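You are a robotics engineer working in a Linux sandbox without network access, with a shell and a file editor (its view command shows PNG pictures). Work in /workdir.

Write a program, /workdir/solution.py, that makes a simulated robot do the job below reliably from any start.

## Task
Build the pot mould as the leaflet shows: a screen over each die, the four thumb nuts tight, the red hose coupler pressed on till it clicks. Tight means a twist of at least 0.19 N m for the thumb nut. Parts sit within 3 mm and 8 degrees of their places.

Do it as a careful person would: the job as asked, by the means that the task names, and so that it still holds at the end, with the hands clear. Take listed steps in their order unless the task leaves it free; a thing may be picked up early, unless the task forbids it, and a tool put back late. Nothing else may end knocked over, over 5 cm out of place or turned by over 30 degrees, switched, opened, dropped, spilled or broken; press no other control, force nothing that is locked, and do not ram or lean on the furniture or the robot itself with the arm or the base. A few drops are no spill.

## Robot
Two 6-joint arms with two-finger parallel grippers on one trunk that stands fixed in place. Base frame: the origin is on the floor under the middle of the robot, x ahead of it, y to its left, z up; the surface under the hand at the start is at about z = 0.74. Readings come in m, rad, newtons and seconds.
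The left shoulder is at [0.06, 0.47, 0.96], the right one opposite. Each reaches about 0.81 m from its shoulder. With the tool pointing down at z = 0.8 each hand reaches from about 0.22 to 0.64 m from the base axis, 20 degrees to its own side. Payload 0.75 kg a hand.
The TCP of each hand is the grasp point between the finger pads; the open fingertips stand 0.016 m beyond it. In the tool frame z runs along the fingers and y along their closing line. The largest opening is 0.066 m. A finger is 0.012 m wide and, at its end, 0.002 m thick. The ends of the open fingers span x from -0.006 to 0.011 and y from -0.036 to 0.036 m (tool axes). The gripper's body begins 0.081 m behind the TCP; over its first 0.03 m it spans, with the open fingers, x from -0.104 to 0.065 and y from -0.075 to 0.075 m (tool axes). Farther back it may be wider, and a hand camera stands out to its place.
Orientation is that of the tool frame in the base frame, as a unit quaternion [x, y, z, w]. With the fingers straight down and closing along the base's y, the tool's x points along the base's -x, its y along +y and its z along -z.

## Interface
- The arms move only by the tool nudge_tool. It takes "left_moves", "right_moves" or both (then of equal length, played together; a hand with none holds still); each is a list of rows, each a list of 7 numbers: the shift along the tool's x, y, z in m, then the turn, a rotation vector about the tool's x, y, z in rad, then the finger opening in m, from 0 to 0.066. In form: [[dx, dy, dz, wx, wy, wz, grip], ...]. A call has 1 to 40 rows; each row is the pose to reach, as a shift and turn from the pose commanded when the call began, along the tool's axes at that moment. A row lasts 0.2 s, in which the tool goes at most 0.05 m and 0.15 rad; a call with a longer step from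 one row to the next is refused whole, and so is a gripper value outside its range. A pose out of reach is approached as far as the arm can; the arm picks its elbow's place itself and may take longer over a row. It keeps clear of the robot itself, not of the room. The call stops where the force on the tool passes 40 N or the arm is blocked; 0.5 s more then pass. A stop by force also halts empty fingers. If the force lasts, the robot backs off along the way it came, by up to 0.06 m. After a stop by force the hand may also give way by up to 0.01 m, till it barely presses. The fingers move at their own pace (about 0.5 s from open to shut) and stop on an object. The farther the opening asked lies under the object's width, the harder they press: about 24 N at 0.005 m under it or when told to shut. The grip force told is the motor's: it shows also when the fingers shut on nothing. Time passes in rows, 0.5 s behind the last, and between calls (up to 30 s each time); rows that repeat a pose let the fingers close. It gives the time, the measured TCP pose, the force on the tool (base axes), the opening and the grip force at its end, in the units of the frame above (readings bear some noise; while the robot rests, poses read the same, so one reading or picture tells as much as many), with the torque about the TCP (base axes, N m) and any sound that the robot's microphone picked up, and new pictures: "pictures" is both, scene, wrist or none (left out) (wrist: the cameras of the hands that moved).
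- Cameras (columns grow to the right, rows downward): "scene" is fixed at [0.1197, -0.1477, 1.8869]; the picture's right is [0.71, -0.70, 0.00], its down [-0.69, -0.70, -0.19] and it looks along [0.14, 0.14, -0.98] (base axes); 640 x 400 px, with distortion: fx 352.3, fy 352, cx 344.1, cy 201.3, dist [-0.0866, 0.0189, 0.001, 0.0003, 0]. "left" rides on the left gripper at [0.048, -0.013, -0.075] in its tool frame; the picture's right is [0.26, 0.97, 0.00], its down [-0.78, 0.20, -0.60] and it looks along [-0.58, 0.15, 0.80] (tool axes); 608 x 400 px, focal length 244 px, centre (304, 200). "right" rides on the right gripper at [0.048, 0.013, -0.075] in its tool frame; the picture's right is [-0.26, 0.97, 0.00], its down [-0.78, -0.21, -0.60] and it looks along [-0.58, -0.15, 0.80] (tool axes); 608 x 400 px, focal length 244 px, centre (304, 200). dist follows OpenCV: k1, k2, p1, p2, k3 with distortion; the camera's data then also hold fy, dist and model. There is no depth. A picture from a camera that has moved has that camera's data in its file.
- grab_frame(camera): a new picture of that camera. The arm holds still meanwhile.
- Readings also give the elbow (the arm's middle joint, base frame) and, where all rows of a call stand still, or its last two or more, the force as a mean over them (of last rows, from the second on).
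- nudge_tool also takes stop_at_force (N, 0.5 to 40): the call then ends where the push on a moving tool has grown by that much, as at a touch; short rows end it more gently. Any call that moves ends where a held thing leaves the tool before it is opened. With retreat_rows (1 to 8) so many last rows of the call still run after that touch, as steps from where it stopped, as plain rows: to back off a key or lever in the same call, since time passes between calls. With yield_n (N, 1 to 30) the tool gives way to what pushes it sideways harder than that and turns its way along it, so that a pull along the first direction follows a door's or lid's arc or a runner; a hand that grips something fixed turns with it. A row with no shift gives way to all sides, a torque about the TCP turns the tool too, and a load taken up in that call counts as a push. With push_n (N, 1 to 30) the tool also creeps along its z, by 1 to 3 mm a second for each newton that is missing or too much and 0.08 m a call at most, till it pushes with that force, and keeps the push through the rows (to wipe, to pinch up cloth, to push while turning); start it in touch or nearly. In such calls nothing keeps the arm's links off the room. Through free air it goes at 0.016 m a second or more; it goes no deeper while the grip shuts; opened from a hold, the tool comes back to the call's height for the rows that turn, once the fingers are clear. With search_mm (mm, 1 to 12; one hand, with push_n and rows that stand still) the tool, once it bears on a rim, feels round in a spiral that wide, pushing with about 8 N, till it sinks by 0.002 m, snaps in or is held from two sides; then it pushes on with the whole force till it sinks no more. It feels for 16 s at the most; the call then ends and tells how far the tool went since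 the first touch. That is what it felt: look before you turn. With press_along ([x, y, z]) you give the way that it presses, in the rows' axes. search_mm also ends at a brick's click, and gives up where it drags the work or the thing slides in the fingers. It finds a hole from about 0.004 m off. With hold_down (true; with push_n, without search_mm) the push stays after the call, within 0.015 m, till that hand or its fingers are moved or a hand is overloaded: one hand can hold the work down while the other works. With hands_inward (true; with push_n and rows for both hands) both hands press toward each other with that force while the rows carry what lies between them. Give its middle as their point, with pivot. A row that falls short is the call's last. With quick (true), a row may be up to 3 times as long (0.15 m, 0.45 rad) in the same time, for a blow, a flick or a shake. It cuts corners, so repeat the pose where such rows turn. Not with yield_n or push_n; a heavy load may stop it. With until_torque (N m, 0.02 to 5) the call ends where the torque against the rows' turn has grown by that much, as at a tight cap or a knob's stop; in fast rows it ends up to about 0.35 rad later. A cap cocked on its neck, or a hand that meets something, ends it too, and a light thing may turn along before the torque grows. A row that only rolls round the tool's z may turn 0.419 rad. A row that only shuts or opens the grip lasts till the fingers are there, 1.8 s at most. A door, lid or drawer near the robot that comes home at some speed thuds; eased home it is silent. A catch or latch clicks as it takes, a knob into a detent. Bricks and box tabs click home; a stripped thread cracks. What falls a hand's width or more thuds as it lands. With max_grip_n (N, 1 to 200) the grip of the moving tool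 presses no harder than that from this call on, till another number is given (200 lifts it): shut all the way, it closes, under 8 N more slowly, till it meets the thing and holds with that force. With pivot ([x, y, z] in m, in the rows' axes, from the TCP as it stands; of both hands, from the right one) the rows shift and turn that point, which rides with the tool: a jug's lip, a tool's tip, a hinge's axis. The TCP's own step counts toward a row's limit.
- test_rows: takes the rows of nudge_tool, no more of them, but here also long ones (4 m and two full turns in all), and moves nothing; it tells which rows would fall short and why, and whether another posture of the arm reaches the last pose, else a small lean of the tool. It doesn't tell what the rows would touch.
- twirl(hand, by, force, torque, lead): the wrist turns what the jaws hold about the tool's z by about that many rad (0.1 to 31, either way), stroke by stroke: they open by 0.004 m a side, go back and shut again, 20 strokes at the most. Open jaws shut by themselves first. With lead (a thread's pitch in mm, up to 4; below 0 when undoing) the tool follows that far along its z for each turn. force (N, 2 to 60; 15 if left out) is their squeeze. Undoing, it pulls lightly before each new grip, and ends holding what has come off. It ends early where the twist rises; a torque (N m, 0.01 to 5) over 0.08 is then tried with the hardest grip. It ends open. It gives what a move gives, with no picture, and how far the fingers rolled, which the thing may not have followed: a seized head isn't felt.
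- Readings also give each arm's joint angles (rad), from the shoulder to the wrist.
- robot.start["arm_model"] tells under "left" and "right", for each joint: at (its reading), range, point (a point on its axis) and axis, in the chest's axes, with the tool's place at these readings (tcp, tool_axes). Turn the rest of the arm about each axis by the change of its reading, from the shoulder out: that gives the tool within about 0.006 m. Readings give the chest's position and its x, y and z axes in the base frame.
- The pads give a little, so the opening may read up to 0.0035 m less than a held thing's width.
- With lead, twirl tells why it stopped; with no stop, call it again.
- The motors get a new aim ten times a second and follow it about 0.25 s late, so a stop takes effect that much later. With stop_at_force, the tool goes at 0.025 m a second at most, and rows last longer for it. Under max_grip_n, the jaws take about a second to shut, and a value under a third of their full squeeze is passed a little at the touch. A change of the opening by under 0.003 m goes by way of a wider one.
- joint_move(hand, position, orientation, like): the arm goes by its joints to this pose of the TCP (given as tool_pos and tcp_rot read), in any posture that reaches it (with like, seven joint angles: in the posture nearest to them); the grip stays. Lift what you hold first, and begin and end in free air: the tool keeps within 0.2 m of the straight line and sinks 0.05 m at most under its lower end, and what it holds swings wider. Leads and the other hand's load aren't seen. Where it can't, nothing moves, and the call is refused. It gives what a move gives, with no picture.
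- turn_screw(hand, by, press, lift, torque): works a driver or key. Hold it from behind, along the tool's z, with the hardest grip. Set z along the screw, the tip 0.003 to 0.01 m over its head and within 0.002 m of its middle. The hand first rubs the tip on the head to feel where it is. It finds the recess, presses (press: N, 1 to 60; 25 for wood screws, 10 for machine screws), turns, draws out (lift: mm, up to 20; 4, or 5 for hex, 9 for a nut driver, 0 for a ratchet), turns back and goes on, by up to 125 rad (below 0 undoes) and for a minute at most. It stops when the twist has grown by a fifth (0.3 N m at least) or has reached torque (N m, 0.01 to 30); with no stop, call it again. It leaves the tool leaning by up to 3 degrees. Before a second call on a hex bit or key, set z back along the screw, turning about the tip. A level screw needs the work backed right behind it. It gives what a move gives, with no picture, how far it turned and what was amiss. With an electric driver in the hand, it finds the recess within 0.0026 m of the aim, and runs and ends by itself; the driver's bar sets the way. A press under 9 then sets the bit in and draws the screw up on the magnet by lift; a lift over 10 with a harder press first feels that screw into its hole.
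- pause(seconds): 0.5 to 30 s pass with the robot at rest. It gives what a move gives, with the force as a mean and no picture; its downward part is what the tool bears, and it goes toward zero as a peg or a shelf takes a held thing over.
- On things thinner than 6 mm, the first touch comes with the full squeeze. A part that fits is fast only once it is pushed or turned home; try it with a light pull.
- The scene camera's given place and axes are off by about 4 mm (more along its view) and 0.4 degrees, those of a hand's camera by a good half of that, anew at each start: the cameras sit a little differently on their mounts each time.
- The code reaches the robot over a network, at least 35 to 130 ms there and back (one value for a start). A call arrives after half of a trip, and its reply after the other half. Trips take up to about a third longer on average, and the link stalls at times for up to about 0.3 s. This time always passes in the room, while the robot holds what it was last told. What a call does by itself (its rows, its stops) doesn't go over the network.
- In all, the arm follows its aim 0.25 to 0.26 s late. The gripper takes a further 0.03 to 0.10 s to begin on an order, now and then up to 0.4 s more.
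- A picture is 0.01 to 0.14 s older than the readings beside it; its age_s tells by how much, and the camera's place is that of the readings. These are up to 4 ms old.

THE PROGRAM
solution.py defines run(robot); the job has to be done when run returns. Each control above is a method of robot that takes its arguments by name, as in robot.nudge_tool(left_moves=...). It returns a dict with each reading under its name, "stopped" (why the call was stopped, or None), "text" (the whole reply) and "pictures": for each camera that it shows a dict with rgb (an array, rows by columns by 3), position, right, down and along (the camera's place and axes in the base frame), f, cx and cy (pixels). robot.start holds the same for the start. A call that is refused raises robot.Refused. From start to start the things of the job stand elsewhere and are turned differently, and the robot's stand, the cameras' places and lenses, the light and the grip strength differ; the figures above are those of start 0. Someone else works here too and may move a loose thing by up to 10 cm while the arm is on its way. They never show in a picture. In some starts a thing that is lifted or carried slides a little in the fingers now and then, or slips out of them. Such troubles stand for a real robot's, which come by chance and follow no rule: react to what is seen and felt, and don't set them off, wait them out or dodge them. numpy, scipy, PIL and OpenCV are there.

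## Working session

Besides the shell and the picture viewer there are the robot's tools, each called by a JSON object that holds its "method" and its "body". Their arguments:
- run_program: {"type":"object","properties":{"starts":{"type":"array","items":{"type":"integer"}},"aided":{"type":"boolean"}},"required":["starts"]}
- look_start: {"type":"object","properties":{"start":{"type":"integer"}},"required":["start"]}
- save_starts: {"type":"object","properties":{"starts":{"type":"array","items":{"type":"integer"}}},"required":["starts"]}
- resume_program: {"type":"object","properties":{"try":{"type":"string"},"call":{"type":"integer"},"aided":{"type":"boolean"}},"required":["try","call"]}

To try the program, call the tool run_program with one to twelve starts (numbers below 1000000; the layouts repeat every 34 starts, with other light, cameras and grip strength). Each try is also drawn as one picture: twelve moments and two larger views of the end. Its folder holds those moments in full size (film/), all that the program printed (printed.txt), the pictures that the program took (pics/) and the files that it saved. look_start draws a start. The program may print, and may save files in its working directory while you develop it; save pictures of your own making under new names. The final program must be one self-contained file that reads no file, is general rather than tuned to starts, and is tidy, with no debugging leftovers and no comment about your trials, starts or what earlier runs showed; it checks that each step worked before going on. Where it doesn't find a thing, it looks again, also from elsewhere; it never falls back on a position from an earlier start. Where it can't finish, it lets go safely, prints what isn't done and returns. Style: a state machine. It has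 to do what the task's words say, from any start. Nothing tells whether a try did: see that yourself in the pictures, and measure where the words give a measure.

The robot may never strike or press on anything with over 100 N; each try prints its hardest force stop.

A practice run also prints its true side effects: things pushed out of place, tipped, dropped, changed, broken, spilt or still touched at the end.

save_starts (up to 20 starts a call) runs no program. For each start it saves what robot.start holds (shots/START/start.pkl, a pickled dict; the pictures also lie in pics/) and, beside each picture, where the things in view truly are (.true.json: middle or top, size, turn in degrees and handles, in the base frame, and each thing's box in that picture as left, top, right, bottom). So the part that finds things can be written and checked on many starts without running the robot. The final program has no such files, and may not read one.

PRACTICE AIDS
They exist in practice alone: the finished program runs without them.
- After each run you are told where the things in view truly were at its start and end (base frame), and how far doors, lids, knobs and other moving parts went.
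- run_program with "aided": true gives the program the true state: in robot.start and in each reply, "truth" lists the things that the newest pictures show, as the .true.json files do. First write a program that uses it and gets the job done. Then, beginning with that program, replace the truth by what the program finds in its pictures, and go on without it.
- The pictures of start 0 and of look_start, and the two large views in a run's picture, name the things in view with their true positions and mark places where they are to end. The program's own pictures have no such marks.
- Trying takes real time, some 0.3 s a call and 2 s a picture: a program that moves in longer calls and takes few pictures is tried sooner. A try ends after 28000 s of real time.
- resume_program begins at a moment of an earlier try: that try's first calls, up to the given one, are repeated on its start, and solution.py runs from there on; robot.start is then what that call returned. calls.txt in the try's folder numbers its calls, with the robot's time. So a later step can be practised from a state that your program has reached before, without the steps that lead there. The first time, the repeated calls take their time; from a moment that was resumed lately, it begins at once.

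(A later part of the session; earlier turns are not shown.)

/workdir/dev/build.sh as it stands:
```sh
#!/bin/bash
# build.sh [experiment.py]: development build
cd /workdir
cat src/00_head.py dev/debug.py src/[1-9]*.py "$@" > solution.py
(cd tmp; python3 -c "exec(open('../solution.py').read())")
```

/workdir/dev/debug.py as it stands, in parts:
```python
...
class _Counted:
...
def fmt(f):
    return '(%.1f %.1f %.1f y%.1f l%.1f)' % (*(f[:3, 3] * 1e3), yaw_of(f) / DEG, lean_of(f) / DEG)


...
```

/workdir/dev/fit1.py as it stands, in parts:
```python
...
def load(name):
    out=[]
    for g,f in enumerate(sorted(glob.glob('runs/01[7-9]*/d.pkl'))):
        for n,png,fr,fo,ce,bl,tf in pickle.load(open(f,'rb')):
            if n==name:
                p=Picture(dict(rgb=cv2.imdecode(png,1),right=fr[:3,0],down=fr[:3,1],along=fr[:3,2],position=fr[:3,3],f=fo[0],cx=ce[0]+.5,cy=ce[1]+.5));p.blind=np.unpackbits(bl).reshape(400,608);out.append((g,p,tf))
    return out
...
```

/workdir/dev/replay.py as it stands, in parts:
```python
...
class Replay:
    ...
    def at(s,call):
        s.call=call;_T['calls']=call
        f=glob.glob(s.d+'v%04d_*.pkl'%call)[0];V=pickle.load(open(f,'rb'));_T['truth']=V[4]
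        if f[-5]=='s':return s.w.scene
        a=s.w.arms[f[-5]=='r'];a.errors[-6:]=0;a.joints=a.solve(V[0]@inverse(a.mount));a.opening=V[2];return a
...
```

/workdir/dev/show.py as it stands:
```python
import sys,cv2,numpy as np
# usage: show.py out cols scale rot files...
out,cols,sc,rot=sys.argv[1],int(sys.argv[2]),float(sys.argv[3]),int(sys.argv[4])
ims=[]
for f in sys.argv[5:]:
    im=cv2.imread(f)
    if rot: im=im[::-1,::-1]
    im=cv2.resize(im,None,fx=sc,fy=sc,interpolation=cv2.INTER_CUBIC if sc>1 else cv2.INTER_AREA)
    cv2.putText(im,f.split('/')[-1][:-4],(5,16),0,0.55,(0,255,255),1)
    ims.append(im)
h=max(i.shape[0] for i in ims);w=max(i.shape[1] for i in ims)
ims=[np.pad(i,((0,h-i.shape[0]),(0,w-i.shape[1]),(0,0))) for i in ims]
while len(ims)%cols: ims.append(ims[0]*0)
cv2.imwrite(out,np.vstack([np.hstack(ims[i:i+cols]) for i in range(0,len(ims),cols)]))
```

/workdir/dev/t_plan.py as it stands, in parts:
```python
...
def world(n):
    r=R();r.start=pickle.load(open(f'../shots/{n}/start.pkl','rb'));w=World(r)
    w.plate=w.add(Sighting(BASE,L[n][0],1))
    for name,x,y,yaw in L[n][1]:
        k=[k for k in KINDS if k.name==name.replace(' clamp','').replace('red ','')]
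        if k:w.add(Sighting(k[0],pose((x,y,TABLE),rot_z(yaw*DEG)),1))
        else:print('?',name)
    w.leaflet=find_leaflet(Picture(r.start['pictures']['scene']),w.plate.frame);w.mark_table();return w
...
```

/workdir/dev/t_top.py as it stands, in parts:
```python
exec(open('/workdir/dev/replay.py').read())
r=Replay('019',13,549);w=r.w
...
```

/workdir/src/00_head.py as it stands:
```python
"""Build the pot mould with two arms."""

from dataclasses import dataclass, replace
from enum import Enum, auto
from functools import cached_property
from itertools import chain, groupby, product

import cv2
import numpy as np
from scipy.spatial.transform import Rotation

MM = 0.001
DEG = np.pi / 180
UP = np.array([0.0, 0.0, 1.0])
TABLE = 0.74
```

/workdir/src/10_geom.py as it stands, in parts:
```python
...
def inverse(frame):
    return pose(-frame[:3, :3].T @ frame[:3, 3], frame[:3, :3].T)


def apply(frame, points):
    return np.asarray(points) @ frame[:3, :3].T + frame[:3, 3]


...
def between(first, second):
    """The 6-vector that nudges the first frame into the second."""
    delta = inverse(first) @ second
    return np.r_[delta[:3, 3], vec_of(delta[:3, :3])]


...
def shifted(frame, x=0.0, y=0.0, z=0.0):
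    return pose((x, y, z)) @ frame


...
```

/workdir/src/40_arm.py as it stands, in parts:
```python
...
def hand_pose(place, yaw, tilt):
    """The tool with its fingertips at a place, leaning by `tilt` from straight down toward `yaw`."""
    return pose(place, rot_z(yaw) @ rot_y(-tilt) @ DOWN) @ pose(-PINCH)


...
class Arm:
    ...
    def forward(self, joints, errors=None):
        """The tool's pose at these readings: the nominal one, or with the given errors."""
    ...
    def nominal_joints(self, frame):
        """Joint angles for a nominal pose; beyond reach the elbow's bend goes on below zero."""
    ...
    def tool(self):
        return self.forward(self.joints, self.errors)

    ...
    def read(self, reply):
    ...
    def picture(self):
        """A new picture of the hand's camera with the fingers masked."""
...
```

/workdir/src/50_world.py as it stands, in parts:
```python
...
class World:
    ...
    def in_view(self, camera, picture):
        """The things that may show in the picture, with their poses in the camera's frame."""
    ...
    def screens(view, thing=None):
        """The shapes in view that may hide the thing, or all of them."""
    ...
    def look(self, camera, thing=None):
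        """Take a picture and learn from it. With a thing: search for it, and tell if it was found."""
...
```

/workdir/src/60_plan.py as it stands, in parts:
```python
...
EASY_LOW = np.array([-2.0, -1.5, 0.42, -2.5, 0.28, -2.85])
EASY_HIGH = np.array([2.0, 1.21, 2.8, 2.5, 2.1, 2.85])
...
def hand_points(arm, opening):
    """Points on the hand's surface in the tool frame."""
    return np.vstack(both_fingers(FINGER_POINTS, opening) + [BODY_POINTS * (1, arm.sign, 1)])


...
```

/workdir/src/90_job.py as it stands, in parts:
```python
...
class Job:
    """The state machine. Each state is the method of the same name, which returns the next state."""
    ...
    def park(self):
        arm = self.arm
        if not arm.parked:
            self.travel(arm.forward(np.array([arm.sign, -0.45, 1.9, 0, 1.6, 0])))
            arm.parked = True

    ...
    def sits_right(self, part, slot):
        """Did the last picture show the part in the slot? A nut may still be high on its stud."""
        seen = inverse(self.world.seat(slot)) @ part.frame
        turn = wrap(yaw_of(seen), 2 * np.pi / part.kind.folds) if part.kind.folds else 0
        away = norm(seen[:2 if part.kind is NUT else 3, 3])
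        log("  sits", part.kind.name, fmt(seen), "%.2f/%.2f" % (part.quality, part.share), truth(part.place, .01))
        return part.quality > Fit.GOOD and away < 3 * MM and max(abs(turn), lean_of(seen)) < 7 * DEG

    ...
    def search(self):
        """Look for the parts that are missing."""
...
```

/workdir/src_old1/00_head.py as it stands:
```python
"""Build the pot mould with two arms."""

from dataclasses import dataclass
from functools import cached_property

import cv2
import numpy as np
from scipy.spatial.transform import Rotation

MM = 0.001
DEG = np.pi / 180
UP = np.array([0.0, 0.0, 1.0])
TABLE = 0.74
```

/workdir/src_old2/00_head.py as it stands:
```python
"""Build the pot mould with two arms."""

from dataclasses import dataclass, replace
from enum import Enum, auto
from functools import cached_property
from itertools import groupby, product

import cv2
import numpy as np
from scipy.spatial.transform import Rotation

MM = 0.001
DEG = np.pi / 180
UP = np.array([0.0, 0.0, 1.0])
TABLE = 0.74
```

```bash
cd /workdir && grep -v "settle" runs/020_start22/log.txt | awk '/plan round-hole/{p=1} p' | cut -c1-250 | head -60
```

```text
[548 699s]   plan round-hole bar (534.2 401.0 740.0 y-0.3 l0.0) left cost 0.5 tilt 15 [ 0. 15.  5.] to (32.0 0.0 34.3 y0.0 l0.0) [ 0.03  0.74  1.5  -0.38  0.96  1.77]
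[552 704s]   seek round-hole bar ['r0 0.92', 'r0 0.92', 's0 0.57', 's0 0.58'] [ 0.13 -0.09  0.  ]
[552 704s]   look v0552_l merit 0.72 shake 0.4mm 0.03deg
[557 709s]   shut [ 0.7  -0.15  0.19] F [-2.  1.  2.] M [-0.01 -0.09 -0.01] open 56.7 sq 21 [('round-hole clamp bar', [0.536, 0.405, 0.745], -90.0, 0, [0.74, 0.75])]
[558 711s]   NOTE left stopped in row 7 (left hand): the held thing left the tool; the commanded pose is now the measured one {'stopped in row 7 (left hand)': 'the held thing left the tool; the commanded pose is now the measured one'}
[558 711s] TROUBLE the left arm fell short: stopped in row 7 (left hand): the held thing left the tool; the commanded pose is now the measured one
[558 711s] RECOVER
[559 712s] FORGET round-hole bar [0.54 0.42 0.85]
[560 714s] CHOOSE
[560 714s] SEARCH
[564 719s] sighted round-hole bar (539.0 461.6 740.0 y179.5 l0.0) 0.77
[564 719s]   look v0564_l merit 0.71 shake 0.2mm 0.06deg
[564 719s] CHOOSE
[564 719s] LOCATE
[567 725s]   seek round-hole bar ['r0 0.78', 'r0 0.78', 's0 0.52', 's0 0.52'] [-0.35 -0.2   0.  ]
[567 725s]   look v0567_l merit 0.74 shake 0.4mm 0.05deg
[567 725s] GRASP
[567 725s]   plan round-hole bar (538.6 461.6 740.0 y179.5 l0.0) left cost 0.6 tilt 15 [  0. -15.   5.] to (32.0 0.0 34.3 y0.0 l0.0) [ 0.15  0.77  1.45 -0.37  1.02  1.88]
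[571 730s]   seek round-hole bar ['r0 0.77', 'r0 0.76', 's0 0.49', 's0 0.48'] [ 0.27 -0.36  0.  ]
[571 730s]   look v0571_l merit 0.66 shake 0.4mm 0.07deg screen18:0.37/0.31
[574 734s]   shut [-0.18 -0.58 -0.39] F [-2.  0.  2.] M [-0.15 -0.07 -0.04] open 56.7 sq 21 
[575 736s] CARRY
[577 737s]   held round-hole bar 0.21 ['0.74', '0.73', '0.37'] [  -0.02   -1.45   -3.3  -186.01    0.1     1.76]
[577 737s]   look v0577_l merit 0.65 shake 0.1mm 0.08deg
[577 737s]   carry cost 0.3 yaw -90 tilt 26 [-0.52  0.92  1.05 -0.52  1.01  1.25] F [ 1.  0. -4.] M [ 0.19 -0.03  0.03] open 56.7 sq 21
[579 742s] ALIGN
[581 744s]   held round-hole bar 0.70 ['0.70', '0.65', '0.37'] [  0.02  -0.22  -0.42 -21.71   0.06   0.13]
[581 744s]   look v0581_l merit 0.50 shake 0.4mm 0.08deg screen18:0.06/0.57
[585 746s]   held round-hole bar 0.70 ['0.70', '0.42', '0.55'] [-0.01  0.07 -0.29 -8.55  0.12 -0.8 ]
[585 746s]   look v0585_l merit 0.54 shake 0.5mm 0.05deg screen18:0.16/0.50
[591 752s]   held round-hole bar 0.21 ['0.55', '0.33', '0.30'] [  -0.07   -2.33   -3.62 -208.63   -1.99    0.44]
[591 752s]   look v0591_l merit 0.55 shake 0.4mm 0.11deg screen18:0.29/0.39
[596 756s]   over [ 1.72 -2.58 30.06] F [-2. -1. 13.] M [-0.08  0.03  0.23] open 56.6 sq 22 [('round screen', [0.528, 0.08, 0.79], 156.0, 0, [0.772, 0.809]), ('round die', [0.527, 0.08, 0.789], 46.0, 0, [0.772, 0.806])]
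[596 756s] INSERT
[597 758s]   wiggle 0.0 [ 1.99 -3.09 29.9 ] F [-3.  1. 20.] M [-0.02  0.17  0.06] open 56.6 sq 21
[598 762s]   wiggle 0.0015 [ 3.13 -4.3  27.64] F [ 3. -4. 11.] M [-0.07  0.12 -0.29] open 57.0 sq 21
[599 766s]   wiggle 0.0025 [ 1.62 -4.54 27.21] F [ 5. -6.  9.] M [-0.13  0.06  0.01] open 57.0 sq 21
[600 771s]   wiggle 0.004 [ 0.76 -7.13 25.76] F [ 5. -7.  7.] M [-0.16  0.1  -0.18] open 57.0 sq 21
[600 771s] TROUBLE it does not go in
[600 771s] RECOVER
[602 774s] CARRY
[604 775s]   held round-hole bar 0.09 ['0.58', '0.00', '0.38'] [   0.11    6.37   -2.82 -364.85   -8.69   -0.7 ]
[604 775s]   look v0604_l merit 0.48 shake 0.3mm 0.04deg
[604 775s] TROUBLE there is no place to put it down
[604 775s] RECOVER
[606 778s] TROUBLE there is no place to put it down
[606 778s] RECOVER
[608 781s] CARRY
[610 782s]   held round-hole bar 0.18 ['0.65', '0.52', '0.39'] [ -0.48   7.39  -4.27 -11.88  18.56  10.  ]
[610 782s]   look v0610_l merit 0.63 shake 0.0mm 0.00deg
[610 782s] TROUBLE there is no place to put it down
[610 782s] RECOVER
[612 785s] TROUBLE there is no place to put it down
[612 785s] RECOVER
[614 788s] CARRY
[616 790s]   held round-hole bar 0.61 ['0.54', '0.36', '0.23'] [-0.24 -0.73 -0.33 -6.18  7.6   4.35]
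[616 790s]   look v0616_l merit 0.61 shake 0.1mm 0.05deg
[616 790s] TROUBLE there is no place to put it down
[616 790s] RECOVER
[618 793s] TROUBLE there is no place to put it down
```

```bash
cd /workdir && python3 dev/show.py tmp/m.png 3 0.5 0 runs/020_start22/v0571_l.jpg runs/020_start22/v0577_l.jpg runs/020_start22/v0581_l.jpg runs/020_start22/v0585_l.jpg runs/020_start22/v0591_l.jpg runs/020_start22/v0604_l.jpg; grep "screen18\|sits round screen" runs/020_start22/log.txt | cut -c1-200 | head -24; grep "^\[58[2-9]\|^\[59[0-6]" runs/020_start22/log.txt | grep settle
```

```text
[299 377s]   sits round screen (-0.9 0.1 -0.1 y0.0 l0.6) 0.73/1.00 [('round die', [0.527, 0.021, 0.789], -134.0, 0, [0.772, 0.806]), ('round screen', [0.526, 0.02, 0.79], 66.0, 0, [0.772, 0.809])]
[335 426s]   sits round screen (0.9 -0.5 0.1 y-0.0 l0.3) 0.74/0.79 [('round screen', [0.528, 0.08, 0.79], 156.0, 0, [0.772, 0.809]), ('round die', [0.527, 0.08, 0.789], 46.0, 0, [0.772, 0.806])]
[404 516s]   sits round screen (0.8 -0.0 0.1 y-0.0 l0.9) 0.69/1.00 [('round die', [0.527, 0.14, 0.789], -21.0, 0, [0.772, 0.806]), ('round screen', [0.528, 0.14, 0.79], 19.0, 0, [0.772, 0.809])]
[571 730s]   look v0571_l merit 0.66 shake 0.4mm 0.07deg screen18:0.37/0.31
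[581 744s]   look v0581_l merit 0.50 shake 0.4mm 0.08deg screen18:0.06/0.57
[585 746s]   look v0585_l merit 0.54 shake 0.5mm 0.05deg screen18:0.16/0.50
[591 752s]   look v0591_l merit 0.55 shake 0.4mm 0.11deg screen18:0.29/0.39
[640 818s]   look v0640_l merit 0.38 shake 0.4mm 0.03deg screen15:0.36/1.00 screen16:0.02/0.67 screen18:0.03/0.63
[582 745s]   settle [2.15 0.17 1.19]
[583 746s]   settle [ 0.86 -0.06 -0.01]
[586 748s]   settle [ 0.04 -1.28  6.95]
[587 749s]   settle [ 0.33 -1.8   3.96]
[588 750s]   settle [ 1.65 -2.19  3.57]
[589 750s]   settle [ 1.53 -2.38  3.57]
[592 753s]   settle [ 1.16 -2.25  7.67]
[593 754s]   settle [ 1.38 -2.43  7.82]
[594 755s]   settle [ 1.42 -2.47  7.89]
[595 756s]   settle [ 1.46 -2.51  7.66]
[596 756s]   settle [ 1.61 -2.5   7.69]
```

View /workdir/tmp/m.png

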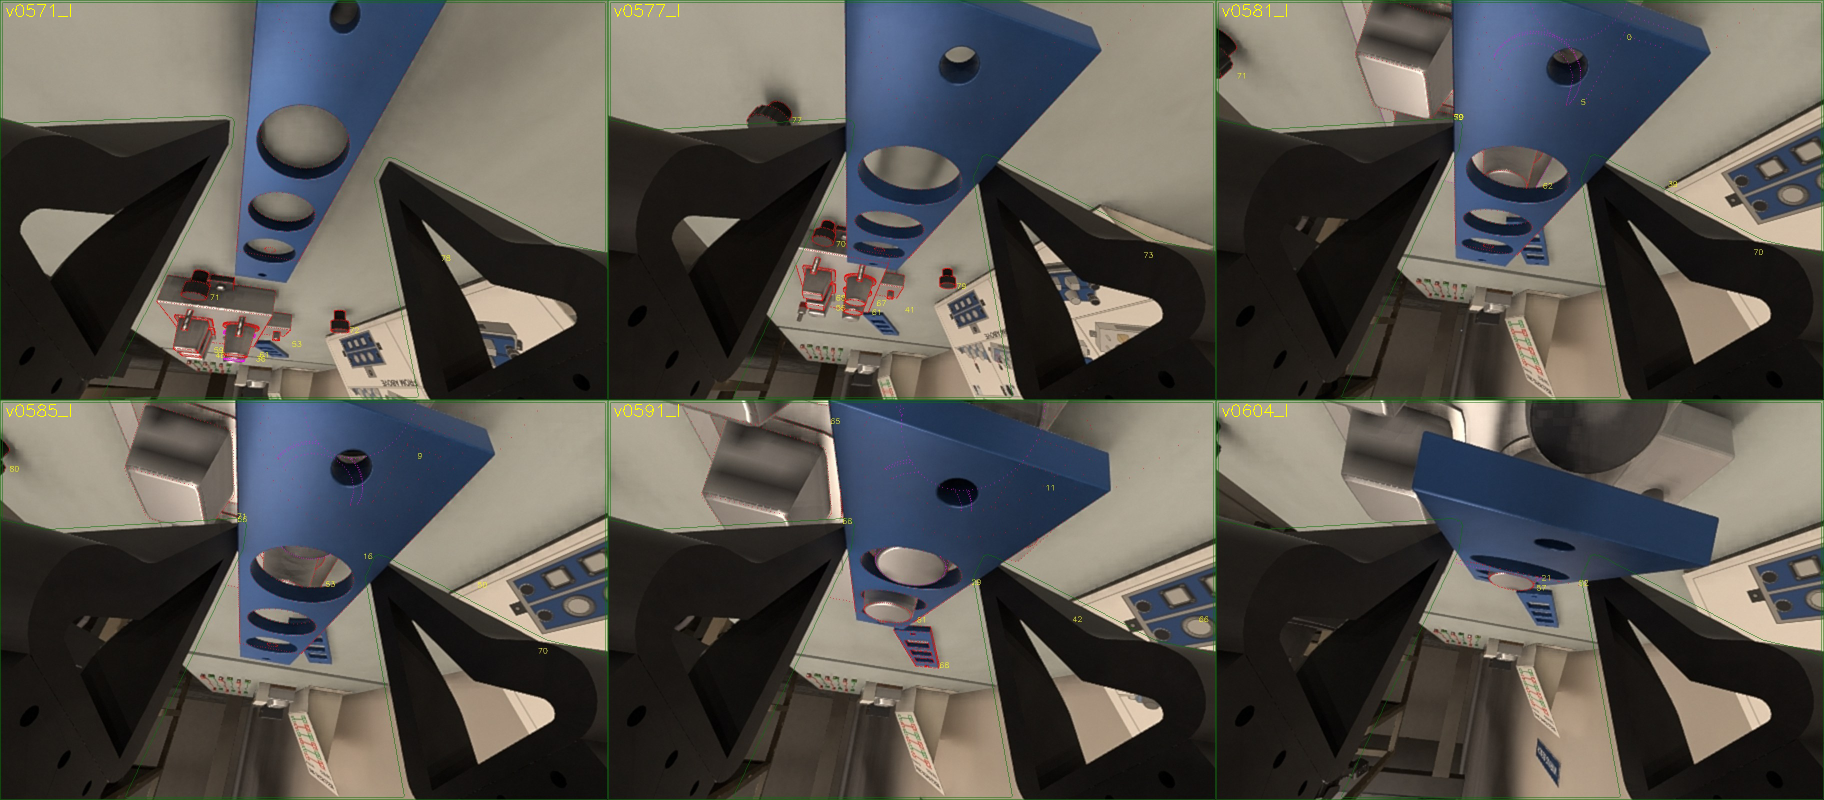

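```bash
cd /workdir && export OMP_NUM_THREADS=1 && cat > dev/t1.py <<'E'
exec(open('/workdir/dev/replay.py').read())
r=Replay('020',22,577);w=r.w
for i,t in enumerate(w.things):
    if t.slot:print(i,t.kind.name,fmt(inverse(w.plate.frame)@t.frame))
print(fmt(w.plate.frame))
for c in (577,581,585):
    a=r.at(c);w.look(a,a.held);print(fmt(inverse(w.plate.frame)@a.tool@a.held.frame), (inverse(w.plate.frame)@a.tool@a.held.frame)[:3,2],a.joints)
p=a.picture();v=w.in_view(a,p);t=w.things[18]
print([(k.kind.name) for k in v], len(w.screens(v,t)))
print([ (w.things.index(k),'%.2f/%.2f'%(k.quality,k.share)) for k in v])
E
python3 dev/t1.py | cut -c1-400; cat dev/ar.sh; dev/ar.sh 020 22 583 589 | head -40
```

```text
2 square die (-31.6 60.1 32.2 y-0.3 l0.6)
3 square die (-31.9 -60.5 32.1 y-0.3 l0.1)
4 square die (-32.1 -0.1 32.1 y0.1 l0.2)
5 round die (32.4 -0.5 31.8 y0.1 l0.1)
6 round die (32.1 60.5 31.9 y-0.0 l0.7)
7 round die (32.4 -60.4 31.9 y-0.1 l0.6)
13 round screen (30.8 -59.8 31.6 y0.1 l0.2)
14 round screen (33.2 59.6 31.7 y0.0 l0.4)
15 square screen (-31.7 59.7 31.5 y-0.0 l0.7)
16 square screen (-31.0 0.8 32.0 y-0.2 l1.2)
17 square screen (-32.0 -60.1 31.9 y0.2 l0.6)
18 round screen (33.0 -0.1 31.7 y-0.1 l0.5)
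(493.2 75.8 740.0 y-0.2 l0.0)
[577 0s]   held round-hole bar 0.21 ['0.74', '0.73', '0.37'] [  -0.02   -1.45   -3.3  -186.01    0.1     1.76]
[577 0s]   look v0577_l merit 0.65 shake 0.1mm 0.02deg
(43.9 388.6 92.1 y179.6 l10.8) [ 0.01 -0.19  0.98] [ 0.15  0.6   1.4  -0.33  1.23  1.81]
[581 0s]   held round-hole bar 0.70 ['0.70', '0.65', '0.37'] [  0.02  -0.22  -0.42 -21.71   0.06   0.13]
[581 0s]   look v0581_l merit 0.50 shake 0.2mm 0.05deg screen18:0.06/0.58
(30.7 -1.0 92.4 y179.7 l1.5) [-0.01 -0.03  1.  ] [-0.53  0.84  1.01 -0.48  1.12  1.18]
[585 0s]   held round-hole bar 0.70 ['0.70', '0.42', '0.55'] [-0.01  0.07 -0.29 -8.55  0.12 -0.8 ]
[585 0s]   look v0585_l merit 0.55 shake 0.2mm 0.03deg screen18:0.16/0.50
(32.6 0.3 82.8 y179.9 l0.4) [-0.   -0.01  1.  ] [-0.52  0.85  1.04 -0.52  1.09  1.22]
['base plate', 'square-hole bar', 'square die', 'square die', 'round die', 'round die', 'round die', 'thumb nut', 'hose coupler', 'round screen', 'round screen', 'square screen', 'square screen', 'round screen', 'round-hole bar'] 12
[(0, '0.55/0.09'), (1, '0.00/0.00'), (3, '0.00/0.00'), (4, '0.00/0.00'), (5, '0.00/0.00'), (6, '0.00/0.00'), (7, '0.00/0.00'), (10, '0.83/0.12'), (12, '0.00/0.00'), (13, '0.53/0.23'), (14, '0.12/0.18'), (16, '0.66/0.61'), (17, '0.77/0.06'), (18, '0.16/0.50'), (19, '0.70/0.64')]
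#!/bin/bash
# ar.sh run start from to : log lines between call numbers
d=/workdir/runs/$1_start$2
tr -s ' ' < $d/log.txt | sed 's/^\[\([0-9]*\)[^]]*\] /\1 /; s/; the commanded pose is now the measured one//g' | awk -v a=$3 -v b=$4 '$1>=a && $1<=b' | grep -v "settle" | cut -c1-${5:-200}
585 held round-hole bar 0.70 ['0.70', '0.42', '0.55'] [-0.01 0.07 -0.29 -8.55 0.12 -0.8 ]
585 look v0585_l merit 0.54 shake 0.5mm 0.05deg screen18:0.16/0.50
```

```bash
cd /workdir && python3 -c "
import pickle
d=pickle.load(open('shots/20/start.pkl','rb'));print(d['arm_model']['left']['range'])
print(d['text'][:10] if 'text' in d else '')
"; for d in runs/019_start* runs/020_start*; do awk -v d=$d '/ plan .*-hole bar/{match($0,/tilt [^t]*/);p=substr($0,RSTART,RLENGTH);on=1;s=""} on&&/ shut /{match($0,/open [0-9.]* sq [0-9]*/);q=substr($0,RSTART,RLENGTH)} on&&/held .*bar/{n=split($0,a,"[");gsub("]","",a[n]);split(a[n],b," ");s=s" "int(b[4])} on&&/RELEASE|RECOVER/{print substr(d,6),p,q,s;on=0}' $d/log.txt; done | tr -s ' ' | grep -v " 0\. 5\.\]" | head -50; ls runs/020_start12/film
```

```text
[[-3.05433, 3.05433], [-1.81514, 1.22173], [0.0, 0.0], [0.03491, 3.10669], [-3.05433, 3.05433], [-1.8326, 2.19911], [-3.05433, 3.05433]]
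time_s: 0.
019_start1 tilt 15 [ 0. 30. 5.5] open 13.9 sq 33 0 0 0
019_start10 tilt 30 [ 0. 30. 5.5] open 14.1 sq 24 -2 11 5
019_start10 tilt 44 [ 0. 28. 5.] open 57.0 sq 23 -1 4 0 0
019_start10 tilt 45 [ 0. 30. 5.5] open 18.6 sq 22 0 2 0
019_start10 tilt 33 [ 0. 15. 5.] open 56.5 sq 23 -2 0 0 1
019_start16 tilt 44 [ 0. 28. 5.] open 56.8 sq 33 0 3 0 0
019_start16 tilt 38 [ 0. 30. 5.5] open 18.4 sq 33 0 0 0
019_start18 tilt 44 [ 0. 28. 5.] open 56.9 sq 29 -1 3 0 0
019_start18 tilt 33 [ 0. 15. 5.] open 56.8 sq 29 1 0 0 1
019_start2 tilt 33 [ 0. 15. 5.] open 57.1 sq 29 0 0 2 0
019_start25 tilt 15 [ 0. 30. 5.5] open 18.3 sq 29 0 0 0
019_start5 tilt 25 [ 0. 15. 5.] open 56.8 sq 33 1 0 0 1
019_start6 tilt 25 [ 0. 15. 5.] open 56.7 sq 33 -1 -3 5
019_start7 tilt 25 [ 0. 15. 5.] open 57.0 sq 21 -6 1 0 0
020_start13 tilt 15 [ 0. 15. 5.] open 56.4 sq 25 -2 0 0 0
020_start13 tilt 33 [ 0. 15. 5.] open 56.7 sq 25 1 0 33 0
020_start17 tilt 33 [ 0. -15. 5.] open 56.8 sq 31 0 0 0 -1
020_start22 tilt 15 [ 0. 15. 5.] open 56.7 sq 21 
020_start22 tilt 15 [ 0. -15. 5.] open 56.7 sq 21 -186 -21 -8 -208
00_0s.png
01_12s.png
02_42s.png
03_74s.png
04_95s.png
05_116s.png
06_139s.png
07_177s.png
08_220s.png
09_279s.png
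10_357s.png
11_444s.png
```

View /workdir/runs/020_start12/film/09_279s.png

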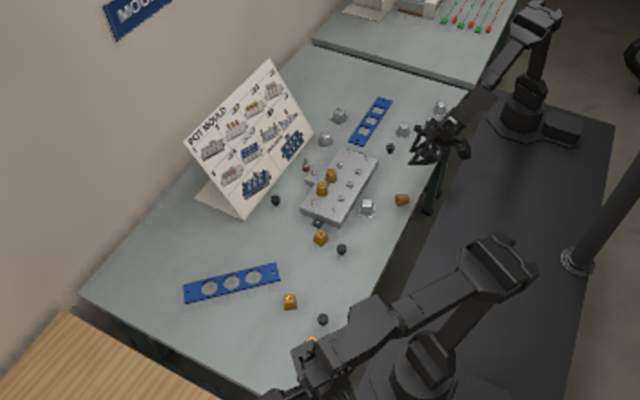

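```bash
cd /workdir && awk '$1=="A"{b=b"\n"$0} $1=="R"{if($NF==185)print b"\n"$0;b=""}' runs/020_start12/trace.txt | cut -c1-120; grep "meet" runs/020_start12/log.txt | cut -c1-220; cat dev/exp8.py; grep -rh "would meet\|keeps clear\|other arm" runs/0*/log.txt runs/0*/printed.txt 2>/dev/null | grep -o "the arm would[^;]*" | sort | uniq -c
```

```text
A right 1.17713 0.23608 2.08857 -1.20718 0.26931 -1.69843
A right 1.17745 0.25623 2.09529 -1.29332 0.25877 -1.60936
A right 1.17778 0.27757 2.10038 -1.38901 0.253 -1.51081
A right 1.1781 0.29891 2.10547 -1.4847 0.24723 -1.41226
A right 1.17842 0.32135 2.10891 -1.58314 0.24863 -1.31103
A right 1.17874 0.34379 2.11235 -1.68159 0.24799 -1.2098
A right 1.17907 0.36721 2.11341 -1.7748 0.25617 -1.11388
A right 1.17939 0.39064 2.11518 -1.86801 0.26038 -1.01796
A right 1.17971 0.41495 2.11011 -1.95012 0.26862 -0.93325
A right 1.18004 0.43926 2.11021 -2.03222 0.27686 -0.84853
R right 1.17616 0.37153 2.11537 -1.77297 0.25099 -1.119 -0.6 0.4 0.6 -0.02 0.03 0.0 0.0491 0.0 185
[185 283s]   NOTE right None {'right hand out of reach, approached as far as the arm can': "row 8 (row 8: the arm would meet the robot's body; short by 0.01 m and 0.0 rad)"}
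[224 364s]   NOTE right None {'right hand out of reach, approached as far as the arm can': "row 2 (row 2: the arm would meet the robot's body; short by 0.003 m and 0.0 rad)"}
[234 382s]   NOTE right None {'right hand out of reach, approached as far as the arm can': "row 3 (row 3: the arm would meet the robot's body; short by 0.009 m and 0.0 rad)"}
[244 401s]   NOTE right None {'right hand out of reach, approached as far as the arm can': "row 3 (row 3: the arm would meet the robot's body; short by 0.006 m and 0.0 rad)"}
[253 417s]   NOTE right None {'right hand out of reach, approached as far as the arm can': "row 1 (row 1: the arm would meet the robot's body; short by 0.005 m and 0.0 rad)"}
[260 432s]   NOTE right None {'right hand out of reach, approached as far as the arm can': "row 2 (row 2: the arm would meet the robot's body; short by 0.006 m and 0.0 rad)"}


def run(robot):
    robot=_Counted(robot);j=Job(robot);S=j.steps
    j.steps=[S[0][1:2],S[1][1:2],S[2][1:2],S[3][1:2],S[4],S[5],S[6][:1],S[7]]
    j.run()
      6 the arm would meet the robot's body
```

```bash
cd /workdir && cat > dev/exp9.py <<'E'


def run(robot):
    robot=_Counted(robot);j=Job(robot)
    for j.arm in j.world.arms:j.park()
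    a=j.world.arms[1];rng=np.random.default_rng(1);out=[]
    while len(out)<260:
        p=np.array([rng.uniform(.17,.36),rng.uniform(-.75,.1),.745]);t=hand_pose(p,rng.uniform(-np.pi,np.pi),rng.uniform(-60,60)*DEG)
        fr=[shifted(t,z=z) for z in np.arange(.2,-.001,-.008)]
        q=np.array([a.nominal_joints(f) for f in fr])
        if (q<EASY_LOW).any() or (q>EASY_HIGH).any() or abs(np.diff(q,axis=0)).max()>.5:continue
        o=a.forward(a.aim)
        try:r=robot.test_rows(right_moves=[[*between(o,f).tolist(),.05] for f in fr])
        except robot.Refused as e:r={'text':'REF '+str(e)}
        out.append((fr,r['text']))
    _pickle.dump(out,open('probe.pkl','wb'));print(out[0][1][:500])
E
dev/build.sh dev/exp9.py
```

```text
(no output)
```

{"method": "run_program", "body": {"starts": [12], "aided": true}}

```text
start 12: the program ran to its end; ended at 21 s after 264 calls; force stops 0; side effects: none; picture: runs/021_start12/film.png
truly, at the start (base frame, m): round die middle [0.368, 0.129, 0.757], turned -51.0 degrees; round screen middle [0.632, -0.183, 0.758], turned 146.0 degrees; round die middle [0.307, 0.214, 0.757], turned 44.0 degrees; round screen middle [0.412, -0.341, 0.758], turned -95.0 degrees; round die middle [0.428, 0.277, 0.757], turned 75.0 degrees; round screen middle [0.334, -0.506, 0.758], turned 144.0 degrees; round-hole clamp bar middle [0.611, 0.411, 0.745], turned 43.0 degrees; square die middle [0.331, 0.471, 0.757], turned -16.0 degrees; square screen middle [0.387, 0.022, 0.758], turned 108.0 degrees; square die middle [0.439, 0.394, 0.757], turned -56.0 degrees; square screen middle [0.333, -0.412, 0.758], turned -112.0 degrees; square die middle [0.46, 0.179, 0.757], turned -14.0 degrees; square screen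 middle [0.641, -0.307, 0.758], turned 83.0 degrees; square-hole clamp bar middle [0.535, -0.345, 0.745], turned -90.0 degrees; thumb nut middle [0.387, 0.191, 0.754], turned 31.0 degrees; thumb nut middle [0.337, 0.402, 0.754], turned 70.0 degrees
truly, at the end (base frame, m): round die middle [0.368, 0.129, 0.757], turned -51.0 degrees; round screen middle [0.632, -0.183, 0.758], turned 146.0 degrees; round die middle [0.307, 0.214, 0.757], turned 44.0 degrees; round screen middle [0.412, -0.341, 0.758], turned -95.0 degrees; round die middle [0.428, 0.277, 0.757], turned 75.0 degrees; round screen middle [0.334, -0.506, 0.758], turned 144.0 degrees; round-hole clamp bar middle [0.611, 0.411, 0.745], turned 43.0 degrees; square die middle [0.331, 0.471, 0.757], turned -16.0 degrees; square screen middle [0.387, 0.022, 0.758], turned 108.0 degrees; square die middle [0.439, 0.394, 0.757], turned -56.0 degrees; square screen middle [0.333, -0.412, 0.758], turned -112.0 degrees; square die middle [0.46, 0.179, 0.757], turned -14.0 degrees; square screen middle [0.641, -0.307, 0.758], turned 83.0 degrees; square-hole clamp bar middle [0.535, -0.345, 0.745], turned -90.0 degrees; thumb nut middle [0.387, 0.191, 0.754], turned 31.0 degrees; thumb nut middle [0.337, 0.402, 0.754], turned 70.0 degrees
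right hand would fall short: row 19, 20, 21, 22, 23, 24, 25, 26 (row 19: the arm would meet the robot's body; short by 0.01 m and 0.0 rad; no clear posture reaches the last pose from here; it does with the tool turned by [-0.244, 0.454, -0.105] rad about the base axes)
```

```bash
cd /workdir && export OMP_NUM_THREADS=1 && cat > dev/t1.py <<'E'
exec(open('/workdir/dev/replay.py').read())
D=pickle.load(open('../runs/021_start12/probe.pkl','rb'))
class A:sign=-1
P=hand_points(A,.05)
import collections
print(collections.Counter(re.sub(r'[-\d.]+|, ','',t)[:70] for f,t in D))
ok=[];bad=[]
for fr,t in D:
    m=re.search(r"\(row (\d+): the arm would meet the robot's body",t);m2=re.search(r"\(row (\d+)",t)
    n=int(m2.group(1))-1 if m2 else len(fr)
    ok+=[apply(f,P) for f in fr[max(n-2,0):n]]
    if m:bad.append(apply(fr[n],P))
ok=np.array(ok);bad=np.array(bad);print(len(ok),len(bad))
res=[]
for X in np.arange(.15,.32,.005):
  for Z in np.arange(.76,.95,.005):
    g=lambda A:np.maximum(A[...,0]-X,A[...,2]-Z).min(1)
    res.append(((g(ok)<0).sum()/2+(g(bad)>0).sum(),X,Z,(g(ok)<0).sum()/2,(g(bad)>0).sum()))
print(np.array(sorted(res)[:6])*[1,1e3,1e3,1,1]);print(np.array(sorted(r for r in res if r[4]<=1)[:6])*[1,1e3,1e3,1,1])
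_,X,Z,*_=min(res);g=lambda A:np.maximum(A[...,0]-X,A[...,2]-Z).min(1)
print(np.sort(g(bad))[-25:]*1e3,np.sort(g(ok))[:25]*1e3)
E
python3 dev/t1.py | cut -c1-400
```

```text
Counter({'every row is in reach': 162, "right hand would fall short: row  (row : the arm would meet the robot'": 55, 'right hand would fall short: row  (row : joint  at its end ( is at the': 43})
434 55
[[ 49.5 175.  835.   27.5  22. ]
 [ 50.5 180.  835.   34.5  16. ]
 [ 54.  170.  835.   24.   30. ]
 [ 54.5 170.  840.   28.5  26. ]
 [ 54.5 185.  835.   46.5   8. ]
 [ 55.  165.  845.   25.   30. ]]
[[ 78.5 175.  880.   77.5   1. ]
 [ 79.5 175.  885.   78.5   1. ]
 [ 80.5 175.  890.   79.5   1. ]
 [ 81.5 175.  895.   80.5   1. ]
 [ 82.  175.  900.   81.    1. ]
 [ 82.  175.  905.   81.    1. ]]
[-0.82 -0.61 -0.14  0.19  1.36  2.3   2.88  2.94  3.38  4.12  4.44  4.86  5.    5.05  5.46  6.02  7.26  7.52  8.49  9.06 10.53 11.94 15.85 25.56 44.17] [-60.61 -60.61 -59.17 -59.17 -48.91 -48.33 -46.55 -41.54 -41.54 -39.74 -34.69 -32.19 -32.19 -31.79 -30.81 -30.81 -29.52 -26.69 -24.1  -24.1  -17.75 -17.75 -17.41 -17.13 -15.75]
```

```bash
cd /workdir && export OMP_NUM_THREADS=1 && cat > dev/t1.py <<'E'
exec(open('/workdir/dev/replay.py').read())
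D=pickle.load(open('../runs/021_start12/probe.pkl','rb'))
class A:sign=-1
P=hand_points(A,.05)
ok=[];bad=[];B=[]
print([t[:200] for f,t in D if 'at its end' in t][:2])
for fr,t in D:
    m=re.search(r"\(row (\d+): the arm would meet the robot's body",t);m2=re.search(r"\(row (\d+)",t)
    n=int(m2.group(1))-1 if m2 else len(fr)
    ok+=[apply(f,P) for f in fr[max(n-1,0):n]]
    if m:bad.append(apply(fr[n],P));B.append(fr[n])
ok=np.array(ok);bad=np.array(bad);print(len(ok),len(bad))
im=np.full((1000,1500,3),255,np.uint8)
for k,(S,c) in enumerate(((bad,(0,0,255)),(ok,(0,160,0)))):
  for H in S:
    for p in H:
        cv2.circle(im,(int(p[0]*1500),int((1.0-p[2])*1500)),1,c,-1)
        if p[2]<.83:cv2.circle(im,(int((p[1]+.85)*1400),450+int(p[0]*1400)),1,c,-1)
for x in (.1,.2,.3):cv2.line(im,(int(x*1500),0),(int(x*1500),420),(0,0,0));cv2.line(im,(0,450+int(x*1400)),(1500,450+int(x*1400)),(0,0,0))
for z in (.8,.9):cv2.line(im,(0,int((1-z)*1500)),(800,int((1-z)*1500)),(0,0,0))
cv2.imwrite('m.png',cv2.resize(im,None,fx=.75,fy=.75,interpolation=cv2.INTER_AREA))
E
python3 dev/t1.py | cut -c1-500
```

```text
['right hand would fall short: row 1, 2, 3, 4, 5, 6, 7, 8, 9, 10, 11, 12, 13, 14, 15, 16, 17, 18, 19, 20, 21, 22, 23, 24, 25, 26 (row 1: joint 6 at its end (1 is at the shoulder); short by 0.347 m and 1', 'right hand would fall short: row 1, 2, 3, 4, 5, 6, 7, 8, 9, 10, 11, 12, 13, 14, 15, 16, 17, 18, 19, 20, 21, 22, 23, 24, 25, 26 (row 1: joint 6 at its end (1 is at the shoulder); short by 0.099 m and 0']
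217 55
```

View /workdir/tmp/m.png

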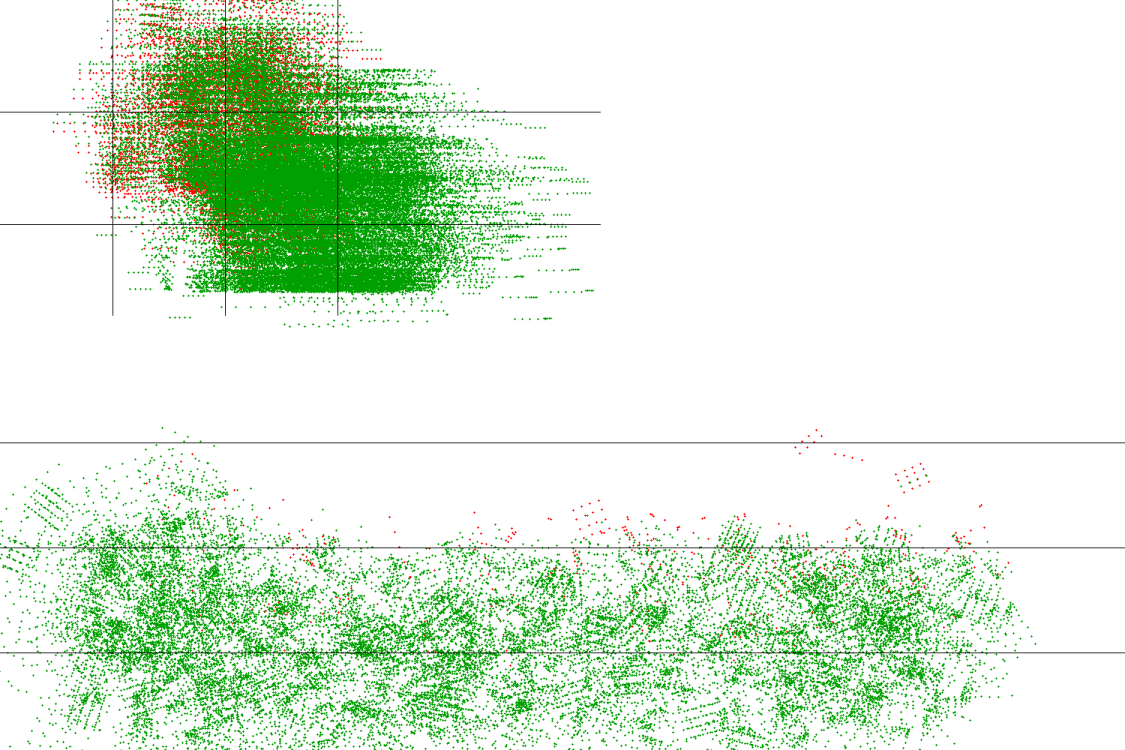

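```bash
cd /workdir && for s in 8 14 15 23; do echo == $s; grep -v "settle\|  look" runs/020_start$s/log.txt | awk '/ plan /{p=$0} /TROUBLE the .* held thing/{print substr(p,1,100);n=1} n&&/FORGET|sighted/{print} /LOCATE/{n=0}' | cut -c1-120 | head -16; done; for s in 11 13 14 23; do grep -B5 "TROUBLE it does not go down\|TROUBLE the fingers do not" runs/020_start$s/log.txt | cut -c1-170; done
```

```text
== 8
[130 201s]   plan round die (363.5 222.5 740.0 y0.0 l0.0) left cost 2.2 tilt 40 [ 0.  0. 22.] to (32
[139 213s] FORGET round die [0.36 0.22 0.85]
[144 220s] sighted round die (347.9 229.6 740.0 y-0.0 l0.0) 0.80
[319 433s]   plan square die (473.6 279.0 740.0 y52.6 l0.0) left cost 3.0 tilt 15 [ 0.  0. 22.] to (
[330 446s] FORGET square die [0.47 0.28 0.85]
[335 452s] sighted square die (471.0 270.2 740.0 y37.1 l0.0) 0.87
[517 670s]   plan square screen (444.4 -560.7 740.0 y-9.3 l0.0) right cost 0.7 tilt 15 [ 0.  0. 25.]
[528 683s] FORGET square screen [ 0.45 -0.56  0.86]
[533 689s] sighted square screen (415.9 -506.5 764.2 y49.1 l104.7) 0.62
[533 689s] sighted square screen (721.8 -742.3 740.0 y0.1 l0.0) 0.27
== 14
[345 453s]   plan round screen (659.6 -287.1 740.0 y-0.0 l0.0) right cost 0.3 tilt 25 [ 0.  0. 25.] 
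[356 465s] FORGET round screen [ 0.66 -0.29  0.86]
[361 470s] sighted round screen (659.7 -292.7 740.0 y-0.0 l0.0) 0.50
[437 552s]   plan round screen (321.0 -356.8 740.0 y0.0 l0.0) right cost 0.5 tilt 15 [-0.  0. 25.] t
[452 570s] FORGET round screen [ 0.52 -0.1   0.85]
[457 575s] sighted round screen (447.4 -253.4 774.6 y-165.4 l178.9) 0.69
[457 575s] sighted square screen (474.8 -154.6 763.9 y-91.1 l106.6) 0.32
[457 575s] sighted round screen (726.7 97.4 766.1 y-82.2 l108.5) 0.27
[594 746s]   plan square screen (377.2 54.8 740.0 y6.8 l0.0) right cost 0.6 tilt 33 [ 0.  0. 25.] to
[605 759s] FORGET square screen [0.38 0.05 0.86]
[610 766s] sighted square screen (369.0 48.5 740.0 y13.3 l0.0) 0.64
[610 766s] sighted square screen (411.8 -17.2 765.2 y179.8 l108.6) 0.36
== 15
[565 710s]   plan square-hole bar (470.1 -429.9 740.0 y7.0 l0.0) right cost 1.3 tilt 0 [0. 0. 5.] to
[580 728s] FORGET square-hole bar [ 0.49 -0.31  0.84]
[585 733s] sighted square-hole bar (493.6 -300.4 740.0 y68.0 l0.0) 0.86
[585 733s] sighted square-hole bar (499.7 -302.8 740.0 y67.9 l0.0) 0.57
== 23
[501 682s]   plan square screen (477.8 -379.5 740.0 y49.1 l0.0) right cost 0.9 tilt 25 [ 0.  0. 25.]
[510 693s] FORGET square screen [ 0.48 -0.38  0.84]
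[515 699s] sighted square screen (470.5 -369.1 740.0 y62.7 l0.0) 0.71
[108 181s] INSERT
[109 182s]   wiggle 0.0 [-0.9  -0.57  3.25] F [-0.  2.  0.] M [ 0.    0.04 -0.02] open 29.8 sq 21
[110 183s]   wiggle 0.0 [ 0.03 -0.11  3.33] F [-9. -8.  6.] M [ 0.1   0.1  -0.04] open 29.7 sq 21
[111 187s]   wiggle 0.0015 [-0.35  0.27  3.12] F [1. 0. 2.] M [-0.09  0.04 -0.07] open 29.7 sq 21
[112 191s]   wiggle 0.0025 [-0.21  0.28  3.11] F [ 1. -1.  5.] M [-0.12  0.08 -0.07] open 29.7 sq 21
[112 191s] TROUBLE it does not go down to its seat
[450 638s]   look v0450_l merit 0.71 shake 0.4mm 0.06deg
[451 639s]   settle [-1.2  -0.07 -0.55]
[452 640s]   settle [-0.85  0.08 -3.5 ]
[453 640s]   settle [-1.48  1.78 -2.06]
[454 641s]   settle [-0.68 -0.38 -0.46]
[455 643s] TROUBLE the fingers do not get round it
[285 376s] INSERT
[286 377s]   wiggle 0.0 [-0.18 -0.07  4.91] F [-0.  2.  1.] M [ 0.09  0.05 -0.01] open 27.3 sq 24
[287 378s]   wiggle 0.0 [0.11 0.13 3.95] F [-6.  8.  7.] M [ 0.1   0.19 -0.02] open 27.3 sq 25
[288 382s]   wiggle 0.0015 [ 0.24 -0.35  3.93] F [ 0. -1.  4.] M [-0.01  0.23 -0.11] open 27.3 sq 24
[289 386s]   wiggle 0.0025 [-0.2  -0.21  3.92] F [ 2. -1.  3.] M [-0.04  0.13 -0.08] open 27.3 sq 25
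[289 386s] TROUBLE it does not go down to its seat
[1208 1983s]   look v1208_r merit 0.69 shake 0.3mm 0.03deg
[1209 1984s]   settle [ 0.66 -1.48 -0.25]
[1210 1985s]   settle [ 0.24 -0.96 -1.66]
[1211 1986s]   settle [ 0.31 -1.32 -0.72]
[1212 1987s]   settle [0.31 0.27 0.06]
[1213 1988s] TROUBLE the fingers do not get round it
```

```bash
cd /workdir && for s in 9 11 13 14 15 17 23; do echo "== $s"; awk '/TIGHTEN/{if(l)print l;l=""} / twist /{l=l" "$4} /  nut /&&l!=""{l=l" |"} /PRESS/{print l;l=""}' runs/020_start$s/log.txt | sed 's/0\././g' | cut -c1-200| sed -n '1p;2p;5p;6p'; grep -m1 -o "sq [0-9]*" runs/020_start$s/log.txt; done
```

```text
== 9
 -.02 -.02 -.02 -.02 .01 | .02 .01 .08 .18 .38 | .29
 .14 .21 .24
 .25 .44
 .21 .44
sq 31
== 11
 .00 -.03 -.01 .01 .05 | .08 .17 .41 .28
 .04 .08 .11 .11 .17 .25 | .27
 .41 .28
 .36 .30
sq 21
== 13
 -.02 -.03 -.03 .01 | .01 .03 .17 .24 | .09 .31
 -.02 -.05 -.03 -.01 -.06 -.03 | -.01 .01 .05 .09 .22 .25
 .32 .30
 .46 .30
sq 25
== 14
 .01 -.04 -.03 .02 .11 | .18 .27 .30
 .17 .24 .27
 .39 .21
 .44 .46
sq 27
== 15
 .01 .01 -.03 .01 -.01 .02 | .05 .08 .12 .30 .33
 -.04 .01 -.03 -.01 .04 .02 .04 | .08 .30 .43
 .22 | .30
 .34 | .35
sq 33
== 17
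 .05 -.01 -.01 .04 | -.03 -.02 -.01 .07 | .15 .24 .33
 .02 .00 -.02 -.04 .01 .00 | .00 .01 .03 .07 .19 .32 | .39
 .30 .53
 .46 .36
sq 30
== 23
 .03 .04 .04 | -.02 .01 .02 | .06 .15 .25 | .37
 -.01 .00 .00 .02 | .08 .10 .31 .34
 .36 .28
 .39 .29
sq 24
```

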